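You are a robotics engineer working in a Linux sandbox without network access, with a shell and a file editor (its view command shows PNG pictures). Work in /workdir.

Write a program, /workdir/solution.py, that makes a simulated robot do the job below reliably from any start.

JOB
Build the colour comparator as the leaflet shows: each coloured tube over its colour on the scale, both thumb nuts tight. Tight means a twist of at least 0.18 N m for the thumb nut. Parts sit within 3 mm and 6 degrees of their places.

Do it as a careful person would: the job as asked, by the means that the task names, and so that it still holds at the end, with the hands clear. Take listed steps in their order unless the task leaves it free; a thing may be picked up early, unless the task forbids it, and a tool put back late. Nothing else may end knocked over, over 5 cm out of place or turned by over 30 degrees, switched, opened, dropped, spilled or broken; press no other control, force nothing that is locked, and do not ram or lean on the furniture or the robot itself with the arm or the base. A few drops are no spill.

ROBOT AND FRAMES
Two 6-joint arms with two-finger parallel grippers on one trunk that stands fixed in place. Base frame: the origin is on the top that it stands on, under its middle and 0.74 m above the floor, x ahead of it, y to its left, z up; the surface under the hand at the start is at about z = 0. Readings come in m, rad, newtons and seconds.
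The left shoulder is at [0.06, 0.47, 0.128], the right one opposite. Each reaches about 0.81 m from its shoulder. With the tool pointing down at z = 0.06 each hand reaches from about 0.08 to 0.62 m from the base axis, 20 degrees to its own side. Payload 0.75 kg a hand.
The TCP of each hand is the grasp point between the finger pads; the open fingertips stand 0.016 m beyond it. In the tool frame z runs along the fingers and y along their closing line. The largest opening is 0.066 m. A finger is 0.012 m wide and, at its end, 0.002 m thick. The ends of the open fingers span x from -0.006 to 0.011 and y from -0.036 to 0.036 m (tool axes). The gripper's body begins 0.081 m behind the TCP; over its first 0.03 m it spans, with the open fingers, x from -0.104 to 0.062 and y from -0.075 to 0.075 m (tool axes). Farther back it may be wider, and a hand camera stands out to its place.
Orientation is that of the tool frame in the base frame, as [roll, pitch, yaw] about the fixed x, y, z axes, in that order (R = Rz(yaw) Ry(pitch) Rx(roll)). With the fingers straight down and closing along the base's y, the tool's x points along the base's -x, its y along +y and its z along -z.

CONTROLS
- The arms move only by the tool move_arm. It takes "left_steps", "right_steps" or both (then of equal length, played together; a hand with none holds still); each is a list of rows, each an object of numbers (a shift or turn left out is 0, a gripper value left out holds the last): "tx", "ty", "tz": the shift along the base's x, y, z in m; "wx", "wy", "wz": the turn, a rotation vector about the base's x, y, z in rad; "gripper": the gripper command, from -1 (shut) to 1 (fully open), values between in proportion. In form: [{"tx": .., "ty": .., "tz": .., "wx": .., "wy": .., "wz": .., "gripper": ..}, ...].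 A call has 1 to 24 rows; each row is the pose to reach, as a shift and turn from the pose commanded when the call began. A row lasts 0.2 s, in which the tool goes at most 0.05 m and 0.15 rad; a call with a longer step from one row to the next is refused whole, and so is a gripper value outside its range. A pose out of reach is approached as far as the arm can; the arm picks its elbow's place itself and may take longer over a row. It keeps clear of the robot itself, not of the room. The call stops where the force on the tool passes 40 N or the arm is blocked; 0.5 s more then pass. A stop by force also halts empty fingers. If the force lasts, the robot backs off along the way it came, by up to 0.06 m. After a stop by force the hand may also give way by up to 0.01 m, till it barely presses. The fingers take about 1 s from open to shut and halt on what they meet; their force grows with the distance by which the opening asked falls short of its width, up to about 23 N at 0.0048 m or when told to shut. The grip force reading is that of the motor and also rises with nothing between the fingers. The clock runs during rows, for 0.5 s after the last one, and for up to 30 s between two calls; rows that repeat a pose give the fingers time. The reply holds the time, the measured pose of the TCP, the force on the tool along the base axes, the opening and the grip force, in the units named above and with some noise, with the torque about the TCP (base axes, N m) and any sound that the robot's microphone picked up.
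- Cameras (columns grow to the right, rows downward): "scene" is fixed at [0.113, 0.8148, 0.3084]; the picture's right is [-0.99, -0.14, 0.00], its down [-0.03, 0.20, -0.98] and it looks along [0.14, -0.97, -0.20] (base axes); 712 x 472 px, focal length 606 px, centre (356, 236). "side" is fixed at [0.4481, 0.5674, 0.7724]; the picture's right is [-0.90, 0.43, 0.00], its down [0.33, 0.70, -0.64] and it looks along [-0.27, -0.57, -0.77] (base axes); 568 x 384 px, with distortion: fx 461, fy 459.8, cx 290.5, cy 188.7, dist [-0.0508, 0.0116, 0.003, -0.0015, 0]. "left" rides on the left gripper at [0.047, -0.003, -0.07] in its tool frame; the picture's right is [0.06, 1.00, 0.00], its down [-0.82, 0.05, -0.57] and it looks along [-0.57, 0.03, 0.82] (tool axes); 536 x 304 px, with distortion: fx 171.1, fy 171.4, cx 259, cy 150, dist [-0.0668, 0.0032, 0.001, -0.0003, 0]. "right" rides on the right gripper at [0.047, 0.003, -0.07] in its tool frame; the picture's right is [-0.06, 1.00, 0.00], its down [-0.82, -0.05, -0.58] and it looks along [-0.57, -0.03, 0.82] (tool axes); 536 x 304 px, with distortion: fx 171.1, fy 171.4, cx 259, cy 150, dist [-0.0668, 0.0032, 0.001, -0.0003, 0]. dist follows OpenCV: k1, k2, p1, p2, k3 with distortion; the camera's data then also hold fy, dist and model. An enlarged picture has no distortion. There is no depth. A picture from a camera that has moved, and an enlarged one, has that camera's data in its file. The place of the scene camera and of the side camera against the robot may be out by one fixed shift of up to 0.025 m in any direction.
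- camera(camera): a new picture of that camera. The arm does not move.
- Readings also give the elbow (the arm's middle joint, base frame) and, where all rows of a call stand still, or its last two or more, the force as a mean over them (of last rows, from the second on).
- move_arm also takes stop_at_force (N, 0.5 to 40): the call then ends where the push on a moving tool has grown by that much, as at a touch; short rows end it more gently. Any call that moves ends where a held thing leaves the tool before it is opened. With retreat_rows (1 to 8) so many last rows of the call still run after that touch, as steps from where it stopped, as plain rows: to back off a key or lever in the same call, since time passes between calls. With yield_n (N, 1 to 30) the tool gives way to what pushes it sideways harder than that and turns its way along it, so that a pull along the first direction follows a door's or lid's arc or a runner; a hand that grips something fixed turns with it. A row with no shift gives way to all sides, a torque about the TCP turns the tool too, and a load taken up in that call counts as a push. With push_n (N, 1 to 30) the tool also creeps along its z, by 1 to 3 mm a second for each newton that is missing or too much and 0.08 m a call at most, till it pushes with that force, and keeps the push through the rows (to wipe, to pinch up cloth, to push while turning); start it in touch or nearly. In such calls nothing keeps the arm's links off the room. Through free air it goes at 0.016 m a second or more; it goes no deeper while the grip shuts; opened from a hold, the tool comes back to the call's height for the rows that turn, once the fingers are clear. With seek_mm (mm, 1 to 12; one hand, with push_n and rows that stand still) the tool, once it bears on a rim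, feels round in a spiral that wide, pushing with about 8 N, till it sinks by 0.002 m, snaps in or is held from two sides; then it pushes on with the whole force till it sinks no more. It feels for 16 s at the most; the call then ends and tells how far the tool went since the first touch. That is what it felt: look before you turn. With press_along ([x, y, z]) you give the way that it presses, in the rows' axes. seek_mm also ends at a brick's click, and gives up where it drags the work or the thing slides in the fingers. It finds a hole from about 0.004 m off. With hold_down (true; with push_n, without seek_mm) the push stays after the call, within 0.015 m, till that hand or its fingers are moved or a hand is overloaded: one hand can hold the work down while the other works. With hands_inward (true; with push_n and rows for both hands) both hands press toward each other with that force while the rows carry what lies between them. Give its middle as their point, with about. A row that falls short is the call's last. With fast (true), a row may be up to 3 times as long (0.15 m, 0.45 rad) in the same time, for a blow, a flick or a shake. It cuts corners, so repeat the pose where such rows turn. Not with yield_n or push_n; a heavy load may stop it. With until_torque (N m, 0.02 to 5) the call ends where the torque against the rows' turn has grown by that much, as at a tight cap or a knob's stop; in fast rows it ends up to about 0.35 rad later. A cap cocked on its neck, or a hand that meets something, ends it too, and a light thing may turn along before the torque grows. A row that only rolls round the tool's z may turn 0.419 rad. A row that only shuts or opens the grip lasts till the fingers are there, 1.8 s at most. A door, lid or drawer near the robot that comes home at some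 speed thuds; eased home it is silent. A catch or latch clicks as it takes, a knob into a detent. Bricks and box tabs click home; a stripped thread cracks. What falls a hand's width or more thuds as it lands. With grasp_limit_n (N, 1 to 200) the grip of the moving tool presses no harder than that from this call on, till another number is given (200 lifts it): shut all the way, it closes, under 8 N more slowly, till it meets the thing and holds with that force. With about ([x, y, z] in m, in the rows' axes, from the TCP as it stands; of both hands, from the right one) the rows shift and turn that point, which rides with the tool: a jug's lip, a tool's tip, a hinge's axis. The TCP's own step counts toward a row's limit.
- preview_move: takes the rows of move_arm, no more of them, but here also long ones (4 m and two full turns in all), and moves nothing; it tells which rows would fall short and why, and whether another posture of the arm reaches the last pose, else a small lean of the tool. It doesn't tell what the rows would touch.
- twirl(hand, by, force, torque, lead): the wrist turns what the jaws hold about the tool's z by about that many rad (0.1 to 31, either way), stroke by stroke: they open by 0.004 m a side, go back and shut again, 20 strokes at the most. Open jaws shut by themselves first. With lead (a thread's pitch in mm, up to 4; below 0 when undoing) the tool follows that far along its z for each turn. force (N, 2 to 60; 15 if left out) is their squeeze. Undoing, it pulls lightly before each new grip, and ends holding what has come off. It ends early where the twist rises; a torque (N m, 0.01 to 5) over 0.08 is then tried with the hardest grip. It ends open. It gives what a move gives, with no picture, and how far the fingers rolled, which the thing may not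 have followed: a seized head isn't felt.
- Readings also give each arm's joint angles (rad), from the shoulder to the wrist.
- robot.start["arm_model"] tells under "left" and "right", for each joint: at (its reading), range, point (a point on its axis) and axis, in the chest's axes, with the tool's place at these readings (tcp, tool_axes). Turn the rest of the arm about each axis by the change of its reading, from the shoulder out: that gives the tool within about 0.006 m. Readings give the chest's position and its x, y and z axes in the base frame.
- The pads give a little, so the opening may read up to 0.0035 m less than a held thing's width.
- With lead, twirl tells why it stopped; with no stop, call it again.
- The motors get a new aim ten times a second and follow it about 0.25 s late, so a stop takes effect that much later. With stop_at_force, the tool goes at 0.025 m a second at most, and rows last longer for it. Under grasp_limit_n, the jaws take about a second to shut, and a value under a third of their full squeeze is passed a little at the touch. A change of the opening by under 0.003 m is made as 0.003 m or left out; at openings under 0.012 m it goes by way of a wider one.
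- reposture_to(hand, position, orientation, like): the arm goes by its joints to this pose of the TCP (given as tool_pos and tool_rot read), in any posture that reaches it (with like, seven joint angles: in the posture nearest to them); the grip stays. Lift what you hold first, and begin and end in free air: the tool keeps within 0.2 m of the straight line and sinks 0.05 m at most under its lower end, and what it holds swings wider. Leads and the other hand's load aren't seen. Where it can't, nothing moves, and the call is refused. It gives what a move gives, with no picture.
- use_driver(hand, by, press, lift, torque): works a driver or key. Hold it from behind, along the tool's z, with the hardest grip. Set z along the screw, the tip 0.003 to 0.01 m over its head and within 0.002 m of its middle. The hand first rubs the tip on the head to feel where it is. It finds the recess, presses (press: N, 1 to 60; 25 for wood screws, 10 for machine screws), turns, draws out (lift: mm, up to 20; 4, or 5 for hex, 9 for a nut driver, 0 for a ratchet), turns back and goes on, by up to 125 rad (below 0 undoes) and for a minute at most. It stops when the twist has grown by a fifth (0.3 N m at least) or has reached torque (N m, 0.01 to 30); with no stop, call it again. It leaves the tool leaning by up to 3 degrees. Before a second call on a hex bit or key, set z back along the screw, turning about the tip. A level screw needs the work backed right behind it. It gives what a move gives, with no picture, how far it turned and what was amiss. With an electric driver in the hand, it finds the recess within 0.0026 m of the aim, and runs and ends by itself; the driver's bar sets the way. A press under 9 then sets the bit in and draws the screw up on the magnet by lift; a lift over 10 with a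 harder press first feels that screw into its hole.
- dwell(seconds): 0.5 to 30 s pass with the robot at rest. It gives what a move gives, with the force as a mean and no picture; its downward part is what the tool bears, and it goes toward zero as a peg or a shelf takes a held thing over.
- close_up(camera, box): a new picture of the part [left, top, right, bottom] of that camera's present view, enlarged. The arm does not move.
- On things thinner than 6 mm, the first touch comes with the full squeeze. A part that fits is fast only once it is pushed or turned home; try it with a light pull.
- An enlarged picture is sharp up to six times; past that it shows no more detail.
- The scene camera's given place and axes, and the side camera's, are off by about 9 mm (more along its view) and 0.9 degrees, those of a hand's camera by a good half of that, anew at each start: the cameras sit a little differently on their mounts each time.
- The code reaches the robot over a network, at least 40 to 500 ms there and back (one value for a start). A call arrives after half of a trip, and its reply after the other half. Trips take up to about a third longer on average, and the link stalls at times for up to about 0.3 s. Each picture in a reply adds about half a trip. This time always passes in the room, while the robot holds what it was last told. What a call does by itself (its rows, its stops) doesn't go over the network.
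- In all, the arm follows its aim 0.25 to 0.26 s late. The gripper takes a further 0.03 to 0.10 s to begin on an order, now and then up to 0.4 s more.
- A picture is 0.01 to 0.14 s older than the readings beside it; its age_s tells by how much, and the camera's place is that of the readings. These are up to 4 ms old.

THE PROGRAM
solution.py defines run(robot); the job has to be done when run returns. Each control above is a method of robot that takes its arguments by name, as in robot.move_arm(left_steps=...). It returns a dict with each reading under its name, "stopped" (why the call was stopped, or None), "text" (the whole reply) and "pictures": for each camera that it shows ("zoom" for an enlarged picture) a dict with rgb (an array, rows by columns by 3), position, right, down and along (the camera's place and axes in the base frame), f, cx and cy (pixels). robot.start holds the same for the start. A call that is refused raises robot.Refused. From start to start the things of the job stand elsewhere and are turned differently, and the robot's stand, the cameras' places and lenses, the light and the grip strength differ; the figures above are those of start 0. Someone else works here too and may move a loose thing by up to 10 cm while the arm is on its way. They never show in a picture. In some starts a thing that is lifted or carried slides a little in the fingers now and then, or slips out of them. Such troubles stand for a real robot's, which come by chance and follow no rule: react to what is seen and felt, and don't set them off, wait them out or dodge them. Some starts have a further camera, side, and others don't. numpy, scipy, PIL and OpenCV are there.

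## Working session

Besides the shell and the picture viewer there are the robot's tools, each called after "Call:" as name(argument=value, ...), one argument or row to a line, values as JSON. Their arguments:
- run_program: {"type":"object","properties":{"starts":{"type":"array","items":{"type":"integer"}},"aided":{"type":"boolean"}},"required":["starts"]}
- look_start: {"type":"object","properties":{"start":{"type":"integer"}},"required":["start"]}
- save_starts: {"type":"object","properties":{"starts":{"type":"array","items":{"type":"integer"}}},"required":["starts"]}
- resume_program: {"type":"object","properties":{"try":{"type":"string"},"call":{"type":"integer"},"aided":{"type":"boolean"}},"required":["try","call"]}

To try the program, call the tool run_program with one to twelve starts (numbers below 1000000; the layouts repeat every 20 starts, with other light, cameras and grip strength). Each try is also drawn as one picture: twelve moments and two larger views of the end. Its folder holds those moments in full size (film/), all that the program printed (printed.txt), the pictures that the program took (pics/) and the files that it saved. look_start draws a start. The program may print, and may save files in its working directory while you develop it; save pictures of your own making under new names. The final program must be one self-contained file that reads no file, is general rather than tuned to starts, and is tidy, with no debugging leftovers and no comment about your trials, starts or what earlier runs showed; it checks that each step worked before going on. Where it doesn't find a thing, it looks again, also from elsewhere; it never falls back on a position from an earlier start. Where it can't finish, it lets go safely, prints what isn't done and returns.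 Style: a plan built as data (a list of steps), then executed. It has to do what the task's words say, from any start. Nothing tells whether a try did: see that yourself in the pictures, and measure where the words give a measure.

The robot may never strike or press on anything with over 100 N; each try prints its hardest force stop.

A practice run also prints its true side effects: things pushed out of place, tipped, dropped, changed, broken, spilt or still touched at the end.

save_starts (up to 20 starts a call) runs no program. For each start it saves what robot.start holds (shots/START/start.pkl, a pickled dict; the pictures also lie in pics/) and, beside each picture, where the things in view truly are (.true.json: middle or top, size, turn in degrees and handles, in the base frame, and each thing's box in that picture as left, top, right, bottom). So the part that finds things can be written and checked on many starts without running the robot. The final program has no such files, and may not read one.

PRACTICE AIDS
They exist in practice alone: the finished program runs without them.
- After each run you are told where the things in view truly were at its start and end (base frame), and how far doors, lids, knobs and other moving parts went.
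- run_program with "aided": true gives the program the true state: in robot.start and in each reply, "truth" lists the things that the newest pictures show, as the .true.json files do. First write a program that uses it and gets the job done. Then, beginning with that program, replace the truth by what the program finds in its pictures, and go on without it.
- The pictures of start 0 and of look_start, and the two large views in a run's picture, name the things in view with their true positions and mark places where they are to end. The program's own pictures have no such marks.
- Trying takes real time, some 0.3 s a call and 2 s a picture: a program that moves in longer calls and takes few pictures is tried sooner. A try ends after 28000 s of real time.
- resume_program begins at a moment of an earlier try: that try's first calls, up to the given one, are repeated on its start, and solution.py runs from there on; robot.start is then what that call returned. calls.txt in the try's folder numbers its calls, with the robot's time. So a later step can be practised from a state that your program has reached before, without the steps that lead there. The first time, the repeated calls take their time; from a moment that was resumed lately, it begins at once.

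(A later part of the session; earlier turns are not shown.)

```bash
cd /workdir && sed -n 1560,1930p solution.py
```

```text
            thing.put(parent, *guesses[0])
        return False

    def calibrate(self, arm, landmark):
        """Learn the errors of an arm's readings from views of one thing in several postures."""
        self.make_way(arm)
        postures, fused = [], 0
        while fused < 4:
            if len(postures) == 10:
                raise self.missing(landmark)
            distances = (0.19, 0.25) if fused else (0.26, 0.32)
            self.go_to_view(arm, landmark.position((0, 0, 40)), [landmark], distances, postures)
            postures.append(arm.q)
            fused += landmark in self.look(arm, [landmark] + arm.fingers, tries=14, share=0.62)

    def read_colours(self, holder, patches, side):
        """Which colour each patch, some points on the holder, shows from this side of it."""
        patches = np.array(patches) * MM
        target, postures = apply(holder.pose(), patches.mean((0, 1))), []
        arm = self.free_arm(target)
        for arm in (arm, arm.partner) * 2:
            self.make_way(arm)
            self.go_to_view(arm, target, [holder], unlike=postures, side=holder.pose()[:3, :3] @ side)
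            postures.append(arm.q)
            views = self.photograph(arm, [(target, 0.1)])
            if self.register(arm, views, [holder]):
                place = inv(arm.camera.pose()) @ holder.pose()
                samples = [views[-1].strongest_colour(apply(place, patch)) for patch in patches]
                if names := name_colours(samples):
                    return names
        self.doubted.append(holder)
        raise Trouble(f"the colours on the {holder.name} could not be told apart")


# ---------------------------------------------------------------- picking and placing

SHORT_ENDINGS = (0, 2, 4, 8, 12)


def easiest(grasps, strain):
    """The least sum of awkwardness and strain that one of the grasps has, and that grasp."""
    best = np.inf, None
    for grasp, cost in zip(*grasps):
        if cost < best[0] - 0.3 and (total := cost + strain(grasp)) < best[0]:
            best = total, grasp
    return best


def leading_end(tool):
    """Which end of a long part, +1 or -1 along x, the camera of a tool with this pose looks toward."""
    return -1 if tool[0, 0] > 0 else 1


class Insertion:
    """Brings the part that an arm holds into a seat, with a look after every move."""

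    def __init__(self, scene, arm, seat):
        self.scene, self.arm, self.part, self.seat, self.entry = scene, arm, arm.held, seat, seat.entry
        grasp = inv(self.part.relative())
        for self.short in SHORT_ENDINGS:
            strain = scene.ways_to_put(arm, self.part, grasp, seat, self.short)
            if np.isfinite(strain.min()):
                break
        else:
            raise Trouble(f"the {self.part.name} cannot be seated from this grasp")
        self.symmetry = self.part.kind.symmetries()[strain.argmin()]
        self.lead = leading_end(self.symmetry @ grasp)
        self.cameras, self.watched_from, self.aside = [arm], [], np.eye(4)

    def goal(self, stage):
        return self.seat.pose() @ self.aside @ self.entry.pose(stage, self.lead) @ self.symmetry

    def tool_for(self, stage):
        return self.goal(stage) @ inv(self.part.relative())

    def miss(self, stage):
        """By how many mm both ends of the part lie off a stage, in the seat's axes."""
        ends = np.array([(side * self.entry.span / 2 * MM, 0, 0) for side in (-1, 1)])
        return (apply(self.part.pose(), ends) - apply(self.goal(stage), ends)) @ self.seat.pose()[:3, :3] / MM

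    def lag(self, stage):
        """By how many mm the leading end has stayed beside a stage, and either end above it."""
        miss = self.miss(stage)
        return np.r_[miss[int(self.lead > 0), :2], miss[:, 2].max()]

    def stuck(self, stage):
        lag = self.lag(stage)
        return lag[2] > self.entry.lag or np.abs(lag[:2]).max() > self.entry.play

    def doubt(self):
        """The standard deviation, in mm, of where the part lies across the seat."""
        estimator = self.scene.filter
        _, jacobian = estimator.predict(self.seat.holder or self.arm, [self.part])
        return np.sqrt(np.linalg.eigvalsh(jacobian[:2] @ estimator.cov @ jacobian[:2].T).max()) / MM

    def move(self, stage, speed, free=False):
        self.arm.slide(self.tool_for(stage), speed, free)

    def wiggle(self, stage):
        """Press on toward a stage and a little past it, in a small circle."""
        x, y, z = self.seat.pose()[:3, :3] @ np.clip(self.lag(stage), (-2, -2, 0), (2, 2, 5)) * MM
        angle = np.arange(11) * np.pi / 4
        radius = np.r_[0, np.full(9, 1.2), 0] * MM
        circle = shift(radius * np.cos(angle) - x, radius * np.sin(angle) - y, -z)
        self.arm.follow(circle @ self.tool_for(stage), 0.02, rest=1, free=False)

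    def watch(self):
        """Look with the other hand's camera too, from a place where it has not been yet."""
        other = self.arm.partner
        if self.seat.holder:
            other.grip(FULL_GAP)
            with suppress(NoWay):
                self.scene.go_to_view(other, self.part.position(), [self.part, self.seat.holder], (0.2, 0.26, 0.33),
                                      self.watched_from)
                self.cameras = [self.arm, other]
        self.watched_from.append(other.q)
        self.look()

    def look(self):
        """See where the part lies against its seat."""
        scene, part, holder = self.scene, self.part, self.seat.holder
        if not part.fills(self.arm) and np.hypot(*self.miss(self.entry.gate)[0, :2]) < 20:
            part.seat = self.seat
        scene.check_fingers(self.arm, part)
        shots = {eyes: scene.photograph(eyes, part.spots()) for eyes in self.cameras}
        if holder and not (scene.seeing(shots, holder, spread_of((0.15, 0.15, 0), (0, 0, 0.05)))
                           or scene.seeing(shots, holder, scene.NUDGE, tries=16)):
            raise scene.missing(holder)
        scene.see_held(part, shots)

    def line_up(self):
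        """Come down to the gate, always from above so that the joints trail alike, till the aim is good."""
        for attempt in range(7):
            self.move(self.entry.hover, 0.04, free=True)
            self.move(self.entry.gate, 0.025, free=True)
            self.look()
            if self.doubt() > 0.55 and len(self.watched_from) < 3:
                self.watch()
            if np.hypot(*self.miss(self.entry.gate)[:, :2].T).max() < self.entry.tolerance * (1 + 0.15 * attempt):
                return

    def sink(self):
        """Go in stage by stage. Where the part sticks, draw it out again and return False."""
        for stage in self.entry.inside:
            self.move(stage, 0.02)
            self.look()
            if self.stuck(stage):
                self.wiggle(stage)
                self.look()
            if self.stuck(stage):
                rise = self.miss(self.entry.gate)[:, 2].min() * -MM
                self.arm.slide(shift(z=rise + 3 * MM) @ self.arm.pose(), 0.03)
                return False
        self.move((0, 0, self.short + 2, 0), 0.04)
        self.move((0, 0, self.short or -3, 0), 0.02)
        return True

    def run(self):
        scene, arm, holder = self.scene, self.arm, self.seat.holder
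        scene.make_way(arm)
        scene.go_to(arm, self.tool_for(self.entry.above), rest=1)
        if holder and (self.entry.watched or arm.shunned
                       or scene.view_merit(arm, self.tool_for(self.entry.gate), [holder]) < -0.7):
            self.watch()
        else:
            self.look()
        for jams in range(5):
            self.line_up()
            if self.sink():
                return
            if len(self.cameras) == 1 or jams % 2:
                self.watch()
            self.aside = shift(*scene.random.normal(size=2) * 0.25 * jams * MM)
        raise Trouble(f"the {self.part.name} did not go in")


class Handler(Surveyor):
    """Picks parts up and puts them into their seats."""

    HOVER = 35 * MM
    MIDDLE = (0.24, 0)
    MOST_LEAN = 62 * DEG

    # -- choosing

    def strain(self, arm, tools, gap, ignore):
        """How awkward each way (a row of tool poses) is for the arm; infinite where it cannot go."""
        ignore = [*ignore, *arm.partner.body()]
        joints, room = arm.solve(tools)
        room = room.min(1) * (np.pi - lean(tools[:, 0]) < self.MOST_LEAN)
        strain = np.where(room > 0.03, 0.05 / (room + 0.02).clip(0.01) + 0.25 * np.abs(joints[:, 0, 3])
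                          + 0.03 * np.abs(joints[:, 0, 5]) + likeness(joints[:, 0], arm.shunned), np.inf)
        from_foot = np.linalg.norm(apply(tools[:, 0], arm.shape.corners)[..., :2] - arm.kin.shoulder[:2], axis=-1).min(1)
        strain += 3 * ramp(-from_foot, -0.125, -0.095)
        spare = np.full(len(tools), np.inf)
        for stage in range(tools.shape[1]):
            open_ways = np.flatnonzero(np.isfinite(strain) & (spare > 1 * MM))
            if len(open_ways):
                found = self.clearance(arm, tools[open_ways, stage], gap, carrying=[], ignore=ignore)
                spare[open_ways] = np.minimum(spare[open_ways], found)
        return np.where(spare > 1 * MM, strain + 4 * MM / spare.clip(1 * MM), np.inf)

    def ways_to_take(self, arm, part, place, grasp):
        """The strain of taking the part from a place with this grasp, for each of its symmetries."""
        under_bench = min(apply(place, part.shape.corners)[:, 2].min(), 0)
        tools = shift(z=-under_bench) @ place @ part.kind.symmetries() @ grasp
        top = max(self.HOVER, part.seat.entry.hover[2] * MM)
        return self.strain(arm, shift(z=np.array([0, 0.5, 1]) * top) @ tools[:, None], part.kind.opening * MM, [part])

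    def ways_to_put(self, arm, part, grasp, seat, short=0):
        """The strain of seating the part from this grasp, or of ending so many mm short, for each of its symmetries."""
        stages = (0, 0, short, 0), seat.entry.gate, seat.entry.above
        ways = [seat.pose() @ [seat.entry.pose(stage, leading_end(tool)) for stage in stages] @ tool
                for tool in part.kind.symmetries() @ grasp]
        return self.strain(arm, np.array(ways), (part.kind.width + 8) * MM, [part])

    def grasp_to_put(self, arm, part, seat, side):
        return easiest(part.kind.grasps(side), lambda grasp: self.ways_to_put(arm, part, grasp, seat).min())

    def choose_grasp(self, part, place, seat):
        """The least strain with which the part gets from a place to the seat, the grasp, and the arm that takes it.
        Only where no grasp serves for the whole way is the part to be taken anew."""
        def taking(arm, grasp):
            return self.ways_to_take(arm, part, place, grasp).min()

        def whole_way(arm, grasp):
            strain = taking(arm, grasp)
            return strain if np.isinf(strain) else strain + self.ways_to_put(arm, part, grasp, seat).min()

        options = [(*easiest(part.kind.grasps(), partial(whole_way, arm)), arm) for arm in self.arms]
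        if all(grasp is None for _, grasp, _ in options):
            for arm, side in product(self.arms, part.kind.sides):
                strain, grasp = easiest(part.kind.grasps(side), partial(taking, arm))
                onward = self.grasp_to_put(arm.partner, part, seat, -side)[0] if side else 0
                options.append((10 + strain + onward, grasp, arm))
        return min(options, key=lambda option: option[0])

    # -- checking

    def jostle(self, part):
        """Allow for a touch on the part having shifted what it stands in."""
        for holder in part.with_holder()[:-1]:
            holder.blur(spread_of((0.5, 0.5, 0), (0, 0, 0.15)))

    def spot(self, arm, part):
        """Look at a standing part and its holder, allowing for a small shift. Tells whether it was seen."""
        views, frames = self.photograph(arm, part.spots()), part.with_holder()
        if part in self.register(arm, views, frames, 8, share=0.6):
            return True
        part.blur(part.kind.seated * 1.5)
        frames[0].blur(self.NUDGE)
        return part in self.register(arm, views, frames, 16)

    def aim_at(self, arm, part):
        if not self.spot(arm, part):
            raise self.missing(part)

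    def seeing(self, shots, frame, noise, **options):
        """Allow for the frame having moved by this noise. Returns the arms whose views then show it."""
        frame.blur(noise)
        return [arm for arm, views in shots.items() if self.register(arm, views, [frame], **options)]

    def see_held(self, part, shots):
        """See how a part lies in the fingers. Where a camera disagrees, see if it has slid far."""
        agreed = self.seeing(shots, part, part.pad_noise((0.7, 0.03, 0.7), (0.03, 0.7, 0.03)))
        if len(agreed) < len(shots):
            before = part.local, self.filter.state.copy(), self.filter.cov.copy()
            anew = self.seeing({arm: shots[arm] for arm in sorted(shots, key=agreed.count)}, part,
                               part.pad_noise((4, 0.03, 4), (0.03, 5, 0.03)), tries=24, share=0.6 if agreed else 0.5)
            if len(anew) <= len(agreed):
                part.local, self.filter.state, self.filter.cov = before
            if not agreed + anew:
                raise Trouble(f"the {part.name} is not seen in the fingers")

    def check_fingers(self, arm, part):
        if not part.fills(arm):
            raise Trouble(f"the {part.name} is not between the fingers")

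    def sits(self, arm, part, seat):
        """Whether the part is seen in the seat: a round one at a glance from where the arm is, else on a search."""
        self.jostle(part)
        glance = part.kind.round and part in self.look(arm, part.with_holder(), part.spots(), tries=8, share=0.62)
        return glance and seat.holds(part) or self.confirm_in(part, seat) and seat.holds(part)

    # -- taking and leaving

    def close_on(self, arm, part, grasp):
        """From above the grasp, come down by sight and take hold of the part."""
        self.aim_at(arm, part)
        arm.slide(shift(z=20 * MM) @ part.pose() @ grasp, 0.06, free=True)
        self.aim_at(arm, part)
        arm.slide(part.pose() @ grasp, 0.04)
        arm.grip(0)
        self.check_fingers(arm, part)
        off = to_twist(inv(grasp) @ inv(part.pose()) @ arm.pose()) * (1, 0, 1, 0, 1, 0)
        self.jostle(part)
        if part.parent is None:
            part.seat = Seat(None, part.footing(), FLAT)
        part.put(arm, inv(grasp @ from_twist(off)), np.zeros(6))
        part.blur(part.pad_noise((1, 0.25, 1), (0.4, 1.5, 0.3)))
        arm.held, arm.setbacks = part, 0

    def check_hold(self, arm):
        self.check_fingers(arm, arm.held)
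        self.look(arm, [arm.held], arm.held.spots())

    def pick(self, part, seat):
        """Lift the part in a grasp that suits its way to the seat."""
        strain, grasp, arm = self.choose_grasp(part, part.pose(), seat)
        if np.isinf(strain):
            raise Trouble(f"no arm can bring the {part.name} to its place")
        self.make_way(arm)
        arm.grip(part.kind.opening * MM, grasp_limit_n=200)
        strain = self.ways_to_take(arm, part, part.pose(), grasp)
        spins = part.kind.symmetries()[np.argsort(strain)[:np.isfinite(strain).sum()]]
        part.spin(spins[self.go_to_any(arm, shift(z=self.HOVER) @ part.pose() @ spins @ grasp, 1, self.HOVER)])
        self.close_on(arm, part, grasp)
        arm.slide(shift(z=part.seat.entry.hover[2] * MM) @ arm.pose(), 0.06)
        self.check_hold(arm)

    def hand_over(self, giver, seat):
        """Pass a long part to the other hand, high above the middle of the bench."""
        part, taker = giver.held, giver.partner
        side = np.sign(inv(part.relative())[0, 3])
        grasp = self.grasp_to_put(taker, part, seat, -side)[1]
        if grasp is None:
            raise Trouble(f"the {taker.name} arm cannot take the {part.name} over")
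        self.make_way(giver)
        taker.grip(part.kind.opening * MM, grasp_limit_n=200)
        across = turn(2, side * np.sign(giver.kin.shoulder[1]) * np.pi / 2)
        self.go_to(giver, pose(across, (*self.MIDDLE, 0.15)) @ inv(part.relative()), rest=1)
        self.check_fingers(giver, part)
        with suppress(NoWay):
            self.go_to_view(taker, part.position(), [part], (0.24, 0.3))
        part.blur(part.pad_noise((1, 0.03, 1), (0.03, 3, 0.03)))
        self.see_held(part, {arm: self.photograph(arm, part.spots()) for arm in (taker, giver)})
        self.go_to(taker, shift(z=self.HOVER) @ part.pose() @ grasp, rest=1)
        self.close_on(taker, part, grasp)
        giver.held = None
        giver.grip(part.kind.opening * MM)
        giver.slide(giver.pose() @ shift(z=-40 * MM), 0.06)
        self.check_hold(taker)

    def let_go(self, arm, seat):
        arm.relax()
        arm.grip((arm.held.kind.width + 9) * MM)
        arm.held.settle(seat)
        arm.held = None
        arm.slide(shift(z=25 * MM) @ arm.pose(), 0.06)
        arm.synchronise()

    def place(self, arm, seat):
        part = arm.held
        Insertion(self, arm, seat).run()
        self.let_go(arm, seat)
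        if not self.sits(arm, part, seat):
            raise self.missing(part)

    def transfer(self, part, seat):
        """Bring a part from where it stands, or from the hand that holds it, into the seat."""
        if part.parent not in self.arms and part.seat is seat and self.sits(self.free_arm(part.position()), part, seat):
            return
        for _ in range(5):
            if part.parent not in self.arms:
                self.pick(part, seat)
            arm, grasp = part.parent, inv(part.relative())
            if any(np.isfinite(self.ways_to_put(arm, part, grasp, seat, short).min()) for short in SHORT_ENDINGS):
                return self.place(arm, seat)
            if 0 in part.kind.sides:
                self.set_down(arm, self.MIDDLE, lambda place: self.choose_grasp(part, place, seat)[0])
            elif part.kind.sides:
```

```bash
cd /workdir && sed -n 1930,2242p solution.py
```

```text
            elif part.kind.sides:
                self.hand_over(arm, seat)
        raise Trouble(f"the {part.name} cannot be seated from this grasp")

    def set_down(self, arm, near, onward=lambda place: 0):
        """Leave what an arm holds on a free spot of the bench, as upright as the grasp allows: near a point (x, y),
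        and where the strain of going onward is small."""
        part = arm.held
        x, y, yaw = self.random.uniform((0.12, -0.4, -np.pi), (0.48, 0.4, np.pi), (2000, 3)).T
        for rest in part.kind.rests:
            places = shift(x, y) @ part.shape.lying(yaw, rest * DEG)
            tools = places @ inv(part.relative())
            free = np.flatnonzero((np.pi - lean(tools) < self.MOST_LEAN) & (arm.solve(tools)[1] > 0.15))[:400]
            spare = self.clearance(arm, shift(z=20 * MM) @ tools[free], FULL_GAP, ignore=arm.partner.body())
            free = free[spare > 18 * MM]
            ways = shift(z=np.array([4, 25]) * MM) @ tools[free, None]
            away = np.hypot(x[free] - near[0], y[free] - near[1])
            strain = self.strain(arm, ways, part.kind.opening * MM, [part]) + 8 * away
            if np.isfinite(strain).any():
                break
        else:
            raise NoWay(f"there is no free spot for the {part.name}")
        best = np.argsort(strain)[:min(np.isfinite(strain).sum(), 16)]
        best = free[sorted(best, key=lambda index: strain[index] + onward(places[free[index]]))]
        self.make_way(arm)
        place = places[best[self.go_to_any(arm, shift(z=25 * MM) @ tools[best], 1, 25 * MM)]]
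        arm.slide(shift(z=-5 * MM) @ place @ inv(part.relative()), 0.02)
        self.let_go(arm, Seat(None, place, FLAT))

    def withdraw(self, arm):
        """Free an arm from whatever it was at, and raise it till it is clear."""
        arm.synchronise()
        if arm.held and not arm.held.fills(arm):
            arm.held.settle(arm.held.seat)
            arm.held = None
        if not arm.held and arm.gap < 32 * MM:
            arm.grip(arm.gap + 12 * MM, grasp_limit_n=200)
        tools = shift(z=np.arange(0, 0.14, 0.01)) @ arm.pose()
        tools = tools[:1 + np.cumprod(arm.solve(tools[1:])[1] > 0.03).sum()]
        clear = np.flatnonzero(self.clearance(arm, tools, ignore=arm.partner.body()) > 12 * MM)
        best = clear[0] if len(clear) else len(tools) - 1
        if best:
            arm.slide(tools[best], 0.05)


# ---------------------------------------------------------------- turning nuts

class Tightening:
    """Screws a nut that stands on its stud down into a seat, by strokes of the last joint of the handier arm."""

    def __init__(self, scene, nut, seat):
        self.scene, self.nut, self.seat = scene, nut, seat
        rolls = {arm: self.free_roll(arm) for arm in scene.arms}
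        self.arm = max(rolls, key=lambda arm: len(rolls[arm]) - 30 * np.linalg.norm(arm.kin.shoulder - nut.position()))
        self.tools = rolls[self.arm]
        if len(self.tools) < 5:
            raise Trouble("no arm has room to turn the nut")
        self.first, self.last = self.arm.solve(self.tools[[0, -1]])[0][:, 5]

    def round_head(self, rotation):
        """The tool pose with this rotation from which the fingertips close on the nut's head."""
        return pose(rotation, self.nut.position((0, 0, 10.5))) @ shift(z=-11.5 * MM)

    def free_roll(self, arm):
        """Tool poses for the longest roll that this arm can make; near the end of its reach the tool leans a little."""
        x, y, _ = self.nut.position() - arm.kin.shoulder
        for tilt in np.arange(8) * DEG:
            tool = self.round_head(pointing(np.arctan2(y, x), tilt))
            if arm.solve(shift(z=15 * MM) @ tool)[1] > 0.15:
                break
        tools = tool @ pose(turn(2, np.linspace(-2.8, 2.8, 29) - arm.solve(tool)[0][5]))
        spare = self.scene.clearance(arm, tools, 40 * MM, ignore=self.scene.riders(self.seat.holder) + arm.partner.body())
        free = (spare > 10 * MM) & (arm.solve(shift(z=15 * MM) @ tools)[1] > 0.03)
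        return max((tools[run[free[run]]] for run in np.split(np.arange(len(tools)), np.flatnonzero(~free))), key=len)

    def take_hold(self, roll, **options):
        """Roll the open fingers back, bring the wrist's axis onto the stud, and shut them on the nut's head."""
        scene, arm, axes = self.scene, self.arm, self.tools[0]
        arm.roll(roll, 0.4)
        for attempt in range(4):
            self.nut.blur(spread_of((0.05, 0.05, 0.7), 0))
            scene.jostle(self.nut)
            scene.aim_at(arm, self.nut)
            goal = self.round_head(axes[:3, :3] @ turn(2, heading(inv(axes) @ arm.pose())))
            if np.linalg.norm((arm.position() - goal[:3, 3]) * (1, 1, 0.5)) < (1.3 + 0.3 * attempt) * MM:
                break
            arm.slide(goal, 0.04)
            arm.relax()
        arm.grip(0, **options)
        scene.check_fingers(arm, self.nut)

    def run_down(self):
        """Turn the nut with a light grip, stroke by stroke, till it meets the bar. Returns the idle torque."""
        arm, idle, turned = self.arm, [], 0
        while turned < 70:
            self.take_hold(self.first, grasp_limit_n=10)
            reply = arm.roll(self.last, 0.3, until_torque=0.1)
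            self.scene.check_fingers(arm, self.nut)
            turned += max(arm.q[5] - self.first, 1)
            height = (inv(self.seat.pose()) @ self.nut.pose())[2, 3] / MM
            arm.grip(38 * MM, grasp_limit_n=200)
            if not reply["stopped"]:
                idle.append(reply[arm.name + "_moment"][2])
                continue
            arm.synchronise()
            if height < 2.5:
                return np.median(idle or [0.06])
        raise Trouble("the nut does not run down")

    def pull_tight(self, idle):
        """Turn the nut on with the full grip, in small steps, till the twist is well above what is asked."""
        arm = self.arm
        for _ in range(3):
            self.take_hold(self.first + self.scene.random.uniform(0, 0.5))
            twists = [0, 0]
            while len(twists) < 27 and np.mean(twists[-2:]) < 1.4 * TIGHT:
                reply = arm.send(np.tile(arm.aim + (0, 0, 0, 0, 0, 0.03), (2, 1)))
                twists.append(reply[arm.name + "_moment"][2] - idle)
            self.scene.check_fingers(arm, self.nut)
            arm.relax()
            arm.grip(38 * MM)
            if np.convolve(twists, (0.5, 0.5)).max() > 1.25 * TIGHT:
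                return
        raise Trouble("the nut did not come tight")

    def run(self):
        scene, arm = self.scene, self.arm
        scene.make_way(arm)
        arm.grip(38 * MM, grasp_limit_n=200)
        scene.go_to(arm, shift(z=15 * MM) @ self.tools[0], rest=1)
        self.pull_tight(self.run_down())
        arm.slide(shift(z=18 * MM) @ arm.pose(), 0.06)
        arm.synchronise()
        if not scene.sits(arm, self.nut, self.seat):
            raise scene.missing(self.nut)


# ---------------------------------------------------------------- the job

class Job(Handler):
    """The kit of the colour comparator, and the actions that the plan is made of."""

    TRIES = 7

    def __init__(self, robot):
        super().__init__(robot)
        self.leaflet = self.add("leaflet", leaflet_shape())
        self.block = self.add("comparator block", block_shape())
        self.rack = self.add("tube rack", rack_shape())
        rest = self.add("parts rest", rest_shape())
        self.add_part("top bar", BAR, Seat.on(rest, (0, 0, 14), FLAT), spread_of(0.3, (0.2, 0.05, 0.1)))
        self.add_part("screen", SCREEN, Seat.on(rest, (0, 48, 4), CLIPS), spread_of(0.3, (1, 0.05, 0.1)))
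        self.tubes = [self.add_part("long cell", CELL, Seat.on(self.rack, (x, y, RACK_FLOOR_Z), RACK_HOLE),
                                    spread_of(0.3, (0.4, 0.4, 0.01))) for x, y in RACK_HOLES]
        nuts = [self.add_part("thumb nut", NUT, Seat(None, np.eye(4), FLAT), np.zeros(6)) for _ in range(2)]
        self.sought = {self.leaflet: Sought("pale", 0.24, (-126, -53), xs=(0.38, 0.72), ys=(-0.22, 0.22), back=0),
                       self.block: Sought("dark", 0.3, (0, 180), turned(0, 180)),
                       self.rack: Sought("grey", 0.3, (0, 90), turned(0, 90)),
                       rest: Sought("grey", 0.25, (0, 360), turned(0, 180)),
                       **dict.fromkeys(nuts, Sought("brass", 0.08, alike=toppled(NUT.shape, 7), ys=(-0.58, 0.58)))}
        self.lost = list(self.sought)
        self.seats, self.chosen = {}, {}

    # -- finding

    def look_around(self):
        for arm in self.arms:
            self.register(arm, self.photograph(arm), arm.fingers, tries=80)
            arm.synchronise()
        self.survey()

    def find_leaflet(self):
        """The leaflet is only in the way, as are the wall and whatever else stands in line with its back."""
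        self.lose(self.leaflet)
        places = self.candidates(self.leaflet)
        if not places:
            self.survey(stray=1)
            raise Trouble("the leaflet was not found")
        self.leaflet.put(None, places[0], np.zeros(6))
        self.lost.remove(self.leaflet)
        x = places[0][0, 3] / MM
        self.background.shape = boxes_shape(((x + 25, 2000), (-900, 900), (0, 150)),
                                            ((x + 100, 2000), (-900, 900), (0, 900)))

    def find_all(self, name):
        for thing in [thing for thing in self.lost if thing.name == name]:
            self.find(thing)

    def calibrate_arm(self, name):
        self.calibrate(self.left if name == "left" else self.right, self.block)

    def sort_tubes(self):
        """Name the tubes in the rack by their colours; the two clear ones are the long cells."""
        caps = [[(x + dx, y + dy, RACK_FLOOR_Z + TUBE_LENGTH - 3) for dx in (-4, 0, 4) for dy in (-4, 0, 4)]
                for x, y in RACK_HOLES]
        for colour, index in self.read_colours(self.rack, caps, (0, 0, 1)).items():
            tube = self.tubes[index]
            tube.name, tube.kind, tube.shape = f"{colour} tube", TUBE, TUBE.shape

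    def read_scale(self):
        """Learn from the scale which pocket takes which colour, and lay out all seats on the block."""
        patches = [[(x + dx, SCALE_Y, SCALE_Z + dz) for dx in (-4, 4) for dz in np.arange(-3, 3.1, 0.5)]
                   for x in POCKET_X]
        places = {colour: ((POCKET_X[index], ROW_Y, FLOOR_Z), POCKET)
                  for colour, index in self.read_colours(self.block, patches, (0, -0.77, 0.64)).items()}
        places.update({"slot": ((0, SLOT_Y, FLOOR_Z), SLOT),
                       "posts": ((0, ROW_Y, BAR_Z), STUDS),
                       "left stud": ((-STUD_X, ROW_Y, BAR_Z + BAR_HEIGHT + THREAD_START), THREAD),
                       "right stud": ((STUD_X, ROW_Y, BAR_Z + BAR_HEIGHT + THREAD_START), THREAD),
                       "test": ((CELL_X[0], ROW_Y, FLOOR_Z), BAR_HOLE),
                       "blank": ((CELL_X[1], ROW_Y, FLOOR_Z), BAR_HOLE)})
        self.seats = {name: Seat.on(self.block, *place) for name, place in places.items()}

    # -- building

    def install(self, name, place):
        """Put a part of this name, the handier if there are two, into its place on the block."""
        seat = self.seats[place]
        if place not in self.chosen:
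            parts = [thing for thing in self.things if thing.name == name and thing not in self.chosen.values()]
            if len(parts) > 1:
                parts.sort(key=lambda part: self.choose_grasp(part, part.pose(), seat)[0])
            self.chosen[place] = parts[0]
        self.transfer(self.chosen[place], seat)

    def screw_tight(self, place):
        nut, seat = self.chosen[place], self.seats[place]
        if nut.parent is not self.block:
            self.transfer(nut, seat)
        Tightening(self, nut, replace(seat, local=seat.local @ shift(z=-THREAD_START * MM))).run()

    # -- troubles

    def perform(self, step):
        """Carry a step out. After a trouble, take stock and try again, in other postures."""
        for arm in self.arms:
            arm.shunned = []
        for attempt in range(self.TRIES):
            try:
                if attempt:
                    self.recover()
                return step.action(self, *step.arguments)
            except (Trouble, self.robot.Refused) as trouble:
                if attempt == self.TRIES - 1:
                    raise Trouble(str(trouble)) from trouble
                for arm in self.arms:
                    arm.shunned.append(arm.q)

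    def recover(self):
        """Free the arms and look for what is in doubt. After two failures in one grasp, put the part back."""
        for arm in self.arms:
            self.withdraw(arm)
        if self.doubted:
            self.stand_back()
        for thing in list(self.doubted):
            self.find_again(thing)
        for arm in self.arms:
            arm.setbacks += 1
            if arm.held and arm.setbacks % 2 == 0:
                self.place(arm, arm.held.seat)

    def give_up(self):
        """Put what is in hand back, or else down on the bench, and take the hands clear."""
        self.doubted = []
        for arm in self.arms:
            for leave in (lambda: self.place(arm, arm.held.seat), lambda: self.set_down(arm, arm.position())):
                with suppress(Trouble, self.robot.Refused):
                    self.withdraw(arm)
                    if arm.held:
                        leave()
        with suppress(Trouble, self.robot.Refused):
            self.stand_back()


@dataclass(frozen=True)
class Step:
    goal: str
    action: object
    arguments: tuple = ()


PLAN = [
    Step("look the bench over", Job.look_around),
    Step("find the leaflet", Job.find_leaflet),
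    Step("find the comparator block", Job.find_all, ("comparator block",)),
    *(Step(f"calibrate the {name} arm", Job.calibrate_arm, (name,)) for name in ("left", "right")),
    Step("place the leaflet more exactly", Job.find_leaflet),
    *(Step(f"find each {name}", Job.find_all, (name,)) for name in ("tube rack", "parts rest", "thumb nut")),
    Step("tell the tubes apart", Job.sort_tubes),
    Step("read the colour scale", Job.read_scale),
    Step("stand the screen in its slot", Job.install, ("screen", "slot")),
    *(Step(f"put the {colour} tube over its colour", Job.install, (f"{colour} tube", colour)) for colour in HUES),
    Step("lay the top bar on the posts", Job.install, ("top bar", "posts")),
    Step("set a thumb nut on the left stud", Job.install, ("thumb nut", "left stud")),
    Step("screw the left thumb nut tight", Job.screw_tight, ("left stud",)),
    Step("set a thumb nut on the right stud", Job.install, ("thumb nut", "right stud")),
    Step("screw the right thumb nut tight", Job.screw_tight, ("right stud",)),
    Step("put a long cell in at TEST", Job.install, ("long cell", "test")),
    Step("put a long cell in at BLANK", Job.install, ("long cell", "blank")),
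    Step("take the hands clear", Job.stand_back),
]


def run(robot):
    job = Job(robot)
    for number, step in enumerate(PLAN):
        try:
            job.perform(step)
        except Trouble as trouble:
            job.give_up()
            print(f"Stopped: {trouble}. Not done: " + "; ".join(left.goal for left in PLAN[number:]) + ".")
            return
    print("The colour comparator is built.")
```

```bash
cd /workdir && for s in 120 121 122 126; do echo "=== $s"; grep -n -i -B7 -A5 "trouble" runs/033_start$s/notes.txt | cut -c1-200 | head -60; done
```

```text
=== 120
547-[847] seated True [ 0.52 -0.67 -0.12 -0.06  0.5  -0.01]
548-[847] STEP put a long cell in at TEST
549-[847] == long_cell left strain 1.5 tilt 30 at [ -2.27   0.   118.36]
550-[855] fit 329 0.2s tube rack 0.93/0.92/72 d[ 0.8  0.6 -0.4  0.1 -0.1  0.1] | long cell 0.49/0.31/221 d[-0.9 -0.3 -0.5 -0.2  0.2  0.1]
551-[855] fit 330 0.0s tube rack 0.94/0.93/70 d[ 0.8  0.6 -0.4  0.1 -0.1  0.1]
552-[855] fit 331 0.3s tube rack 0.93/0.93/72 d[-0.   0.  -0.   0.  -0.   0.1] | long cell 0.47/0.29/221 d[ 1.2 -0.   0.4 -0.1 -0.6  0.1]
553-[855] fit 332 0.0s tube rack 0.94/0.93/70 d[-0.   0.1 -0.   0.  -0.   0.1]
554:[855] TROUBLE the long cell is not seen where it should be
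555-[864] fit 333 0.0s tube rack 0.92/0.87/454 d[-0.2  0.1 -0.6 -0.1 -0.  -0.1]
556-[864] confirm tube rack 0 [0.9]
557-[869] fit 334 0.2s tube rack 0.81/0.72/260 d[-0.3  0.8  0.2 -0.   0.   0.1]
558-[869] fit 335 0.4s long cell 0.65/0.38/324 d[ 1.  -2.6  1.  -1.3 -0.7  0. ]
559-[869] fit 336 0.4s long cell 0.62/0.48/339 d[ 3.5 -0.1  7.1  0.  -2.3  0.2]
--
609-[935] confirm long cell 0 [0.62 0.56 0.54 0.53 0.29 0.28 0.3  0.31 0.26]
610-[935] STEP put a long cell in at BLANK
611-[935] == long_cell left strain 3.0 tilt 45 at [ -4.24   0.   117.68]
612-[942] fit 374 0.1s tube rack 0.00/0.00/2 d[-0.4 -0.6 -0.1 -0.   0.  -0.1] | long cell 0.37/0.26/196 d[-0.1 -0.8 -0.2  0.1  0.  -0.1]
613-[942] fit 375 0.1s long cell 0.37/0.26/196 d[-0.1 -0.7 -0.2  0.1  0.  -0.1]
614-[942] fit 376 0.2s tube rack 0.00/0.00/2 d[-0.4 -0.6 -0.1  0.   0.  -0.1] | long cell 0.38/0.25/196 d[ 0.1 -0.7 -0.3  0.1  0.1 -0.1]
615-[942] fit 377 0.1s long cell 0.39/0.28/196 d[ 0.7 -0.6 -0.3  0.2 -0.2 -0. ]
616:[942] TROUBLE the long cell is not seen where it should be
617-[951] fit 378 0.0s tube rack 0.90/0.84/479 d[ 0.6 -0.4 -0.6 -0.   0.  -0. ]
618-[951] confirm tube rack 0 [0.87]
619-[956] fit 379 0.0s tube rack 0.92/0.84/307 d[-1.1  0.  -0.1 -0.   0.1 -0. ]
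620-[956] fit 380 0.4s long cell 0.67/0.53/318 d[-1.5 -0.2  1.4  0.   1.  -0. ]
621-[956] fit 381 0.4s long cell 0.54/0.40/323 d[-1.4 -1.2  5.8 -0.7  1.6  0.1]
=== 121
572-[863] fit 338 0.2s tube rack 0.92/0.86/135 d[ 0.1 -0.4 -1.  -0.1  0.1  0.1] | long cell 0.57/0.30/194 d[ 0.2 -0.3 -0.9 -0.2 -0.3  0.1]
573-[863] fit 339 0.0s tube rack 0.91/0.84/137 d[ 0.3 -0.5 -1.1 -0.1  0.1  0.2]
574-[863] fit 340 0.3s tube rack 0.90/0.80/135 d[ 0.  -0.1 -0.1 -0.   0.   0.1] | long cell 0.57/0.30/194 d[-0.6  0.5  0.4  0.1 -0.4  0.1]
575-[866] fit 341 0.2s tube rack 0.95/0.86/154 d[ 0.4 -0.3 -0.8 -0.  -0.  -0.2] | long cell 0.56/0.47/203 d[ 1.6 -0.5 -0.7 -0.1 -0.8 -0.1]
576-[866] fit 342 0.0s tube rack 0.95/0.89/155 d[ 0.3 -0.3 -0.7 -0.   0.  -0.2]
577-[866] fit 343 0.3s tube rack 0.95/0.85/155 d[ 0.1 -0.1 -0.  -0.  -0.  -0.2] | long cell 0.42/0.29/206 d[-1.2 -0.   3.9  0.1  1.  -0.2]
578-[866] fit 344 0.0s tube rack 0.95/0.85/155 d[ 0.2 -0.1 -0.1 -0.  -0.  -0.2]
579:[866] TROUBLE the long cell is not seen where it should be
580-[876] fit 345 1.2s tube rack 0.88/0.85/579 d[-1.   0.3 -0.7 -0.1  0.   0.2]
581-[876] confirm tube rack 0 [0.86]
582-[881] fit 346 0.1s tube rack 0.93/0.89/338 d[ 0.2 -0.6 -0.5  0.1  0.  -0.1]
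583-[881] fit 347 0.4s long cell 0.70/0.61/315 d[-1.3  0.9  0.4  0.5  0.7 -0. ]
584-[881] fit 348 0.4s long cell 0.41/0.19/326 d[-0.  -0.2  7.1  1.6  0.2  0.2]
=== 122
646-[983] centre [-5.24 -0.21 -1.31]
647-[987] fit 390 0.2s comparator block 0.85/0.62/127 d[ 0.1 -1.  -0.5  0.1 -0.1  0.3] | thumb nut 0.96/0.95/182 d[ 0.1  0.1 -0.2  0.2  0.2  0.3]
648-[987] centre [ 2.96 -5.44  7.73]
649-[991] fit 391 0.2s comparator block 0.89/0.83/127 d[ 0.4 -0.4 -0.4  0.  -0.1  0.1] | thumb nut 0.90/0.90/182 d[0.3 0.1 0.1 0.  0.  0.1]
650-[991] centre [ 1.55 -5.28  4.35]
651-[995] fit 392 0.2s comparator block 0.88/0.83/130 d[-0.2 -0.3 -0.2 -0.  -0.  -0. ] | thumb nut 0.92/0.92/182 d[-0.3 -0.2  0.1 -0.  -0.  -0. ]
652-[995] centre [ 1.83 -5.83  5.1 ]
653:[999] TROUBLE the thumb nut is not between the fingers
654-[1003] tighten left roll -2.8 2.8 lean 0
655-[1010] fit 393 0.2s comparator block 0.07/0.11/89 d[-1.3 -1.8 -0.1 -0.1  0.1 -0.1] | thumb nut 0.13/0.06/126 d[-1.1 -1.7 -0.7 -0.2  0.2 -0.1]
656-[1010] fit 394 0.1s thumb nut 0.18/0.07/148 d[-0.9 -1.6 -1.1 -0.1  0.1 -0.1]
657-[1010] fit 395 0.3s comparator block 0.43/0.14/131 d[-7.  13.5 -1.3  0.4 -0.  -3.4] | thumb nut 0.05/0.03/152 d[-7.7  5.5 -1.3  0.8 -0.3 -3.4]
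658-[1010] fit 396 0.2s comparator block 0.41/0.13/133 d[-4.  13.3 -1.5  0.4 -0.  -3.4]
659:[1010] TROUBLE the thumb nut is not seen where it should be
660-[1019] fit 397 2.7s comparator block 0.87/0.59/362 d[  0.8 -10.6   0.7  -0.1   0.1  -3.5] | top bar 0.80/0.65/366 d[  1.1 -10.3   0.6  -0.2   0.1  -3.3] | screen 0.80/0.55/142 d[  1.5 -12.    1.7 
661-[1019] confirm comparator block 0 [0.72]
662-[1026] fit 398 0.2s comparator block 0.88/0.85/220 d[-0.7  0.1  0.6 -0.2  0.   0. ]
663-[1026] fit 399 0.3s thumb nut 0.85/0.90/182 d[-0.1 -0.1 -6.  -0.1 -0.2  0. ]
664-[1026] fit 400 0.4s thumb nut 0.86/0.91/124 d[-0.2 -0.5 -8.6  0.3  0.1 -0. ]
=== 126
389-[568] fit 248 0.1s top bar 0.95/0.53/536 d[  0.   -0.  -17.7   0.7   2.3  -0.3]
390-[568] fit 249 0.3s top bar 0.30/0.10/591 d[  0.9   1.8 -12.7  -2.6  -3.8   1.4]
391-[568] confirm top bar 0 [0.77 0.74 0.74 0.74 0.77 0.74 0.74 0.74 0.74 0.2 ]
392-[568] STEP set a thumb nut on the left stud
393-[568] == thumb_nut left strain 2.7 tilt 30 at [-2.27  0.   21.86]
394-[573] fit 250 0.1s thumb nut 0.00/0.01/182 d[0. 0. 0. 0. 0. 0.]
395-[573] fit 251 0.2s thumb nut 0.00/0.01/182 d[0. 0. 0. 0. 0. 0.]
396:[573] TROUBLE the thumb nut is not seen where it should be
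397-[583] fit 252 0.1s thumb nut 0.21/0.18/174 d[-38.2   0.3   0.3   0.1   0.2   0. ]
398-[583] fit 253 0.1s thumb nut 0.20/0.12/184 d[-30.1  -0.9   4.4  -6.4 -17.3   0. ]
399-[583] fit 254 0.1s thumb nut 0.24/0.11/184 d[-24.6  -4.1 -21.2 -12.7 -10.4   0.1]
400-[583] fit 255 0.1s thumb nut 0.13/0.06/184 d[-11.2  26.8 -10.6   5.4 -25.2   0.2]
401-[583] fit 256 0.1s thumb nut 0.19/0.04/184 d[  1.1  28.3   1.2   0.3 -19.8   0.1]
--
588-[811] fit 388 0.4s thumb nut 0.58/0.54/180 d[ 2.7  1.7  4.1  2.2 -1.1  0.2]
589-[811] confirm thumb nut 1 [0.42 0.62 0.56]
590-[817] fit 389 0.2s comparator block 0.85/0.77/206 d[ 0.2  0.1  0.2  0.  -0.   0.2]
591-[817] fit 390 0.4s thumb nut 0.32/0.31/182 d[-0.1 -3.5  0.2  0.5 -1.  -0.1]
592-[817] fit 391 0.4s thumb nut 0.44/0.34/180 d[-0.  -5.2  8.4  3.   0.9  0.5]
593-[817] fit 392 0.4s thumb nut 0.38/0.23/180 d[-0.6 -5.4 -1.   2.8 -1.4  0.1]
594-[817] confirm thumb nut 1 [0.32 0.39 0.3 ]
595:[817] TROUBLE the thumb nut is not seen where it should be
596-[825] fit 393 3.0s comparator block 0.98/0.95/263 d[-0.4 -0.9  0.4 -0.2 -0.  -0.1] | top bar 0.92/0.85/378 d[-0.4 -0.2  0.6 -0.4 -0.   0.2] | screen 0.98/0.66/120 d[-0.8 -1.1  0.5 -0.  -0.3 -0.1]
597-[825] confirm comparator block 0 [0.9]
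598-[829] fit 394 0.2s comparator block 0.95/0.97/255 d[-0.2 -0.   0.1 -0.1 -0.1 -0. ]
599-[829] fit 395 0.4s thumb nut 0.49/0.44/180 d[ 1.   0.1  0.1 -0.7  1.1 -0.1]
600-[829] fit 396 0.4s thumb nut 0.63/0.59/178 d[ 3.2  1.7 12.1  2.2 -1.   0.2]
```

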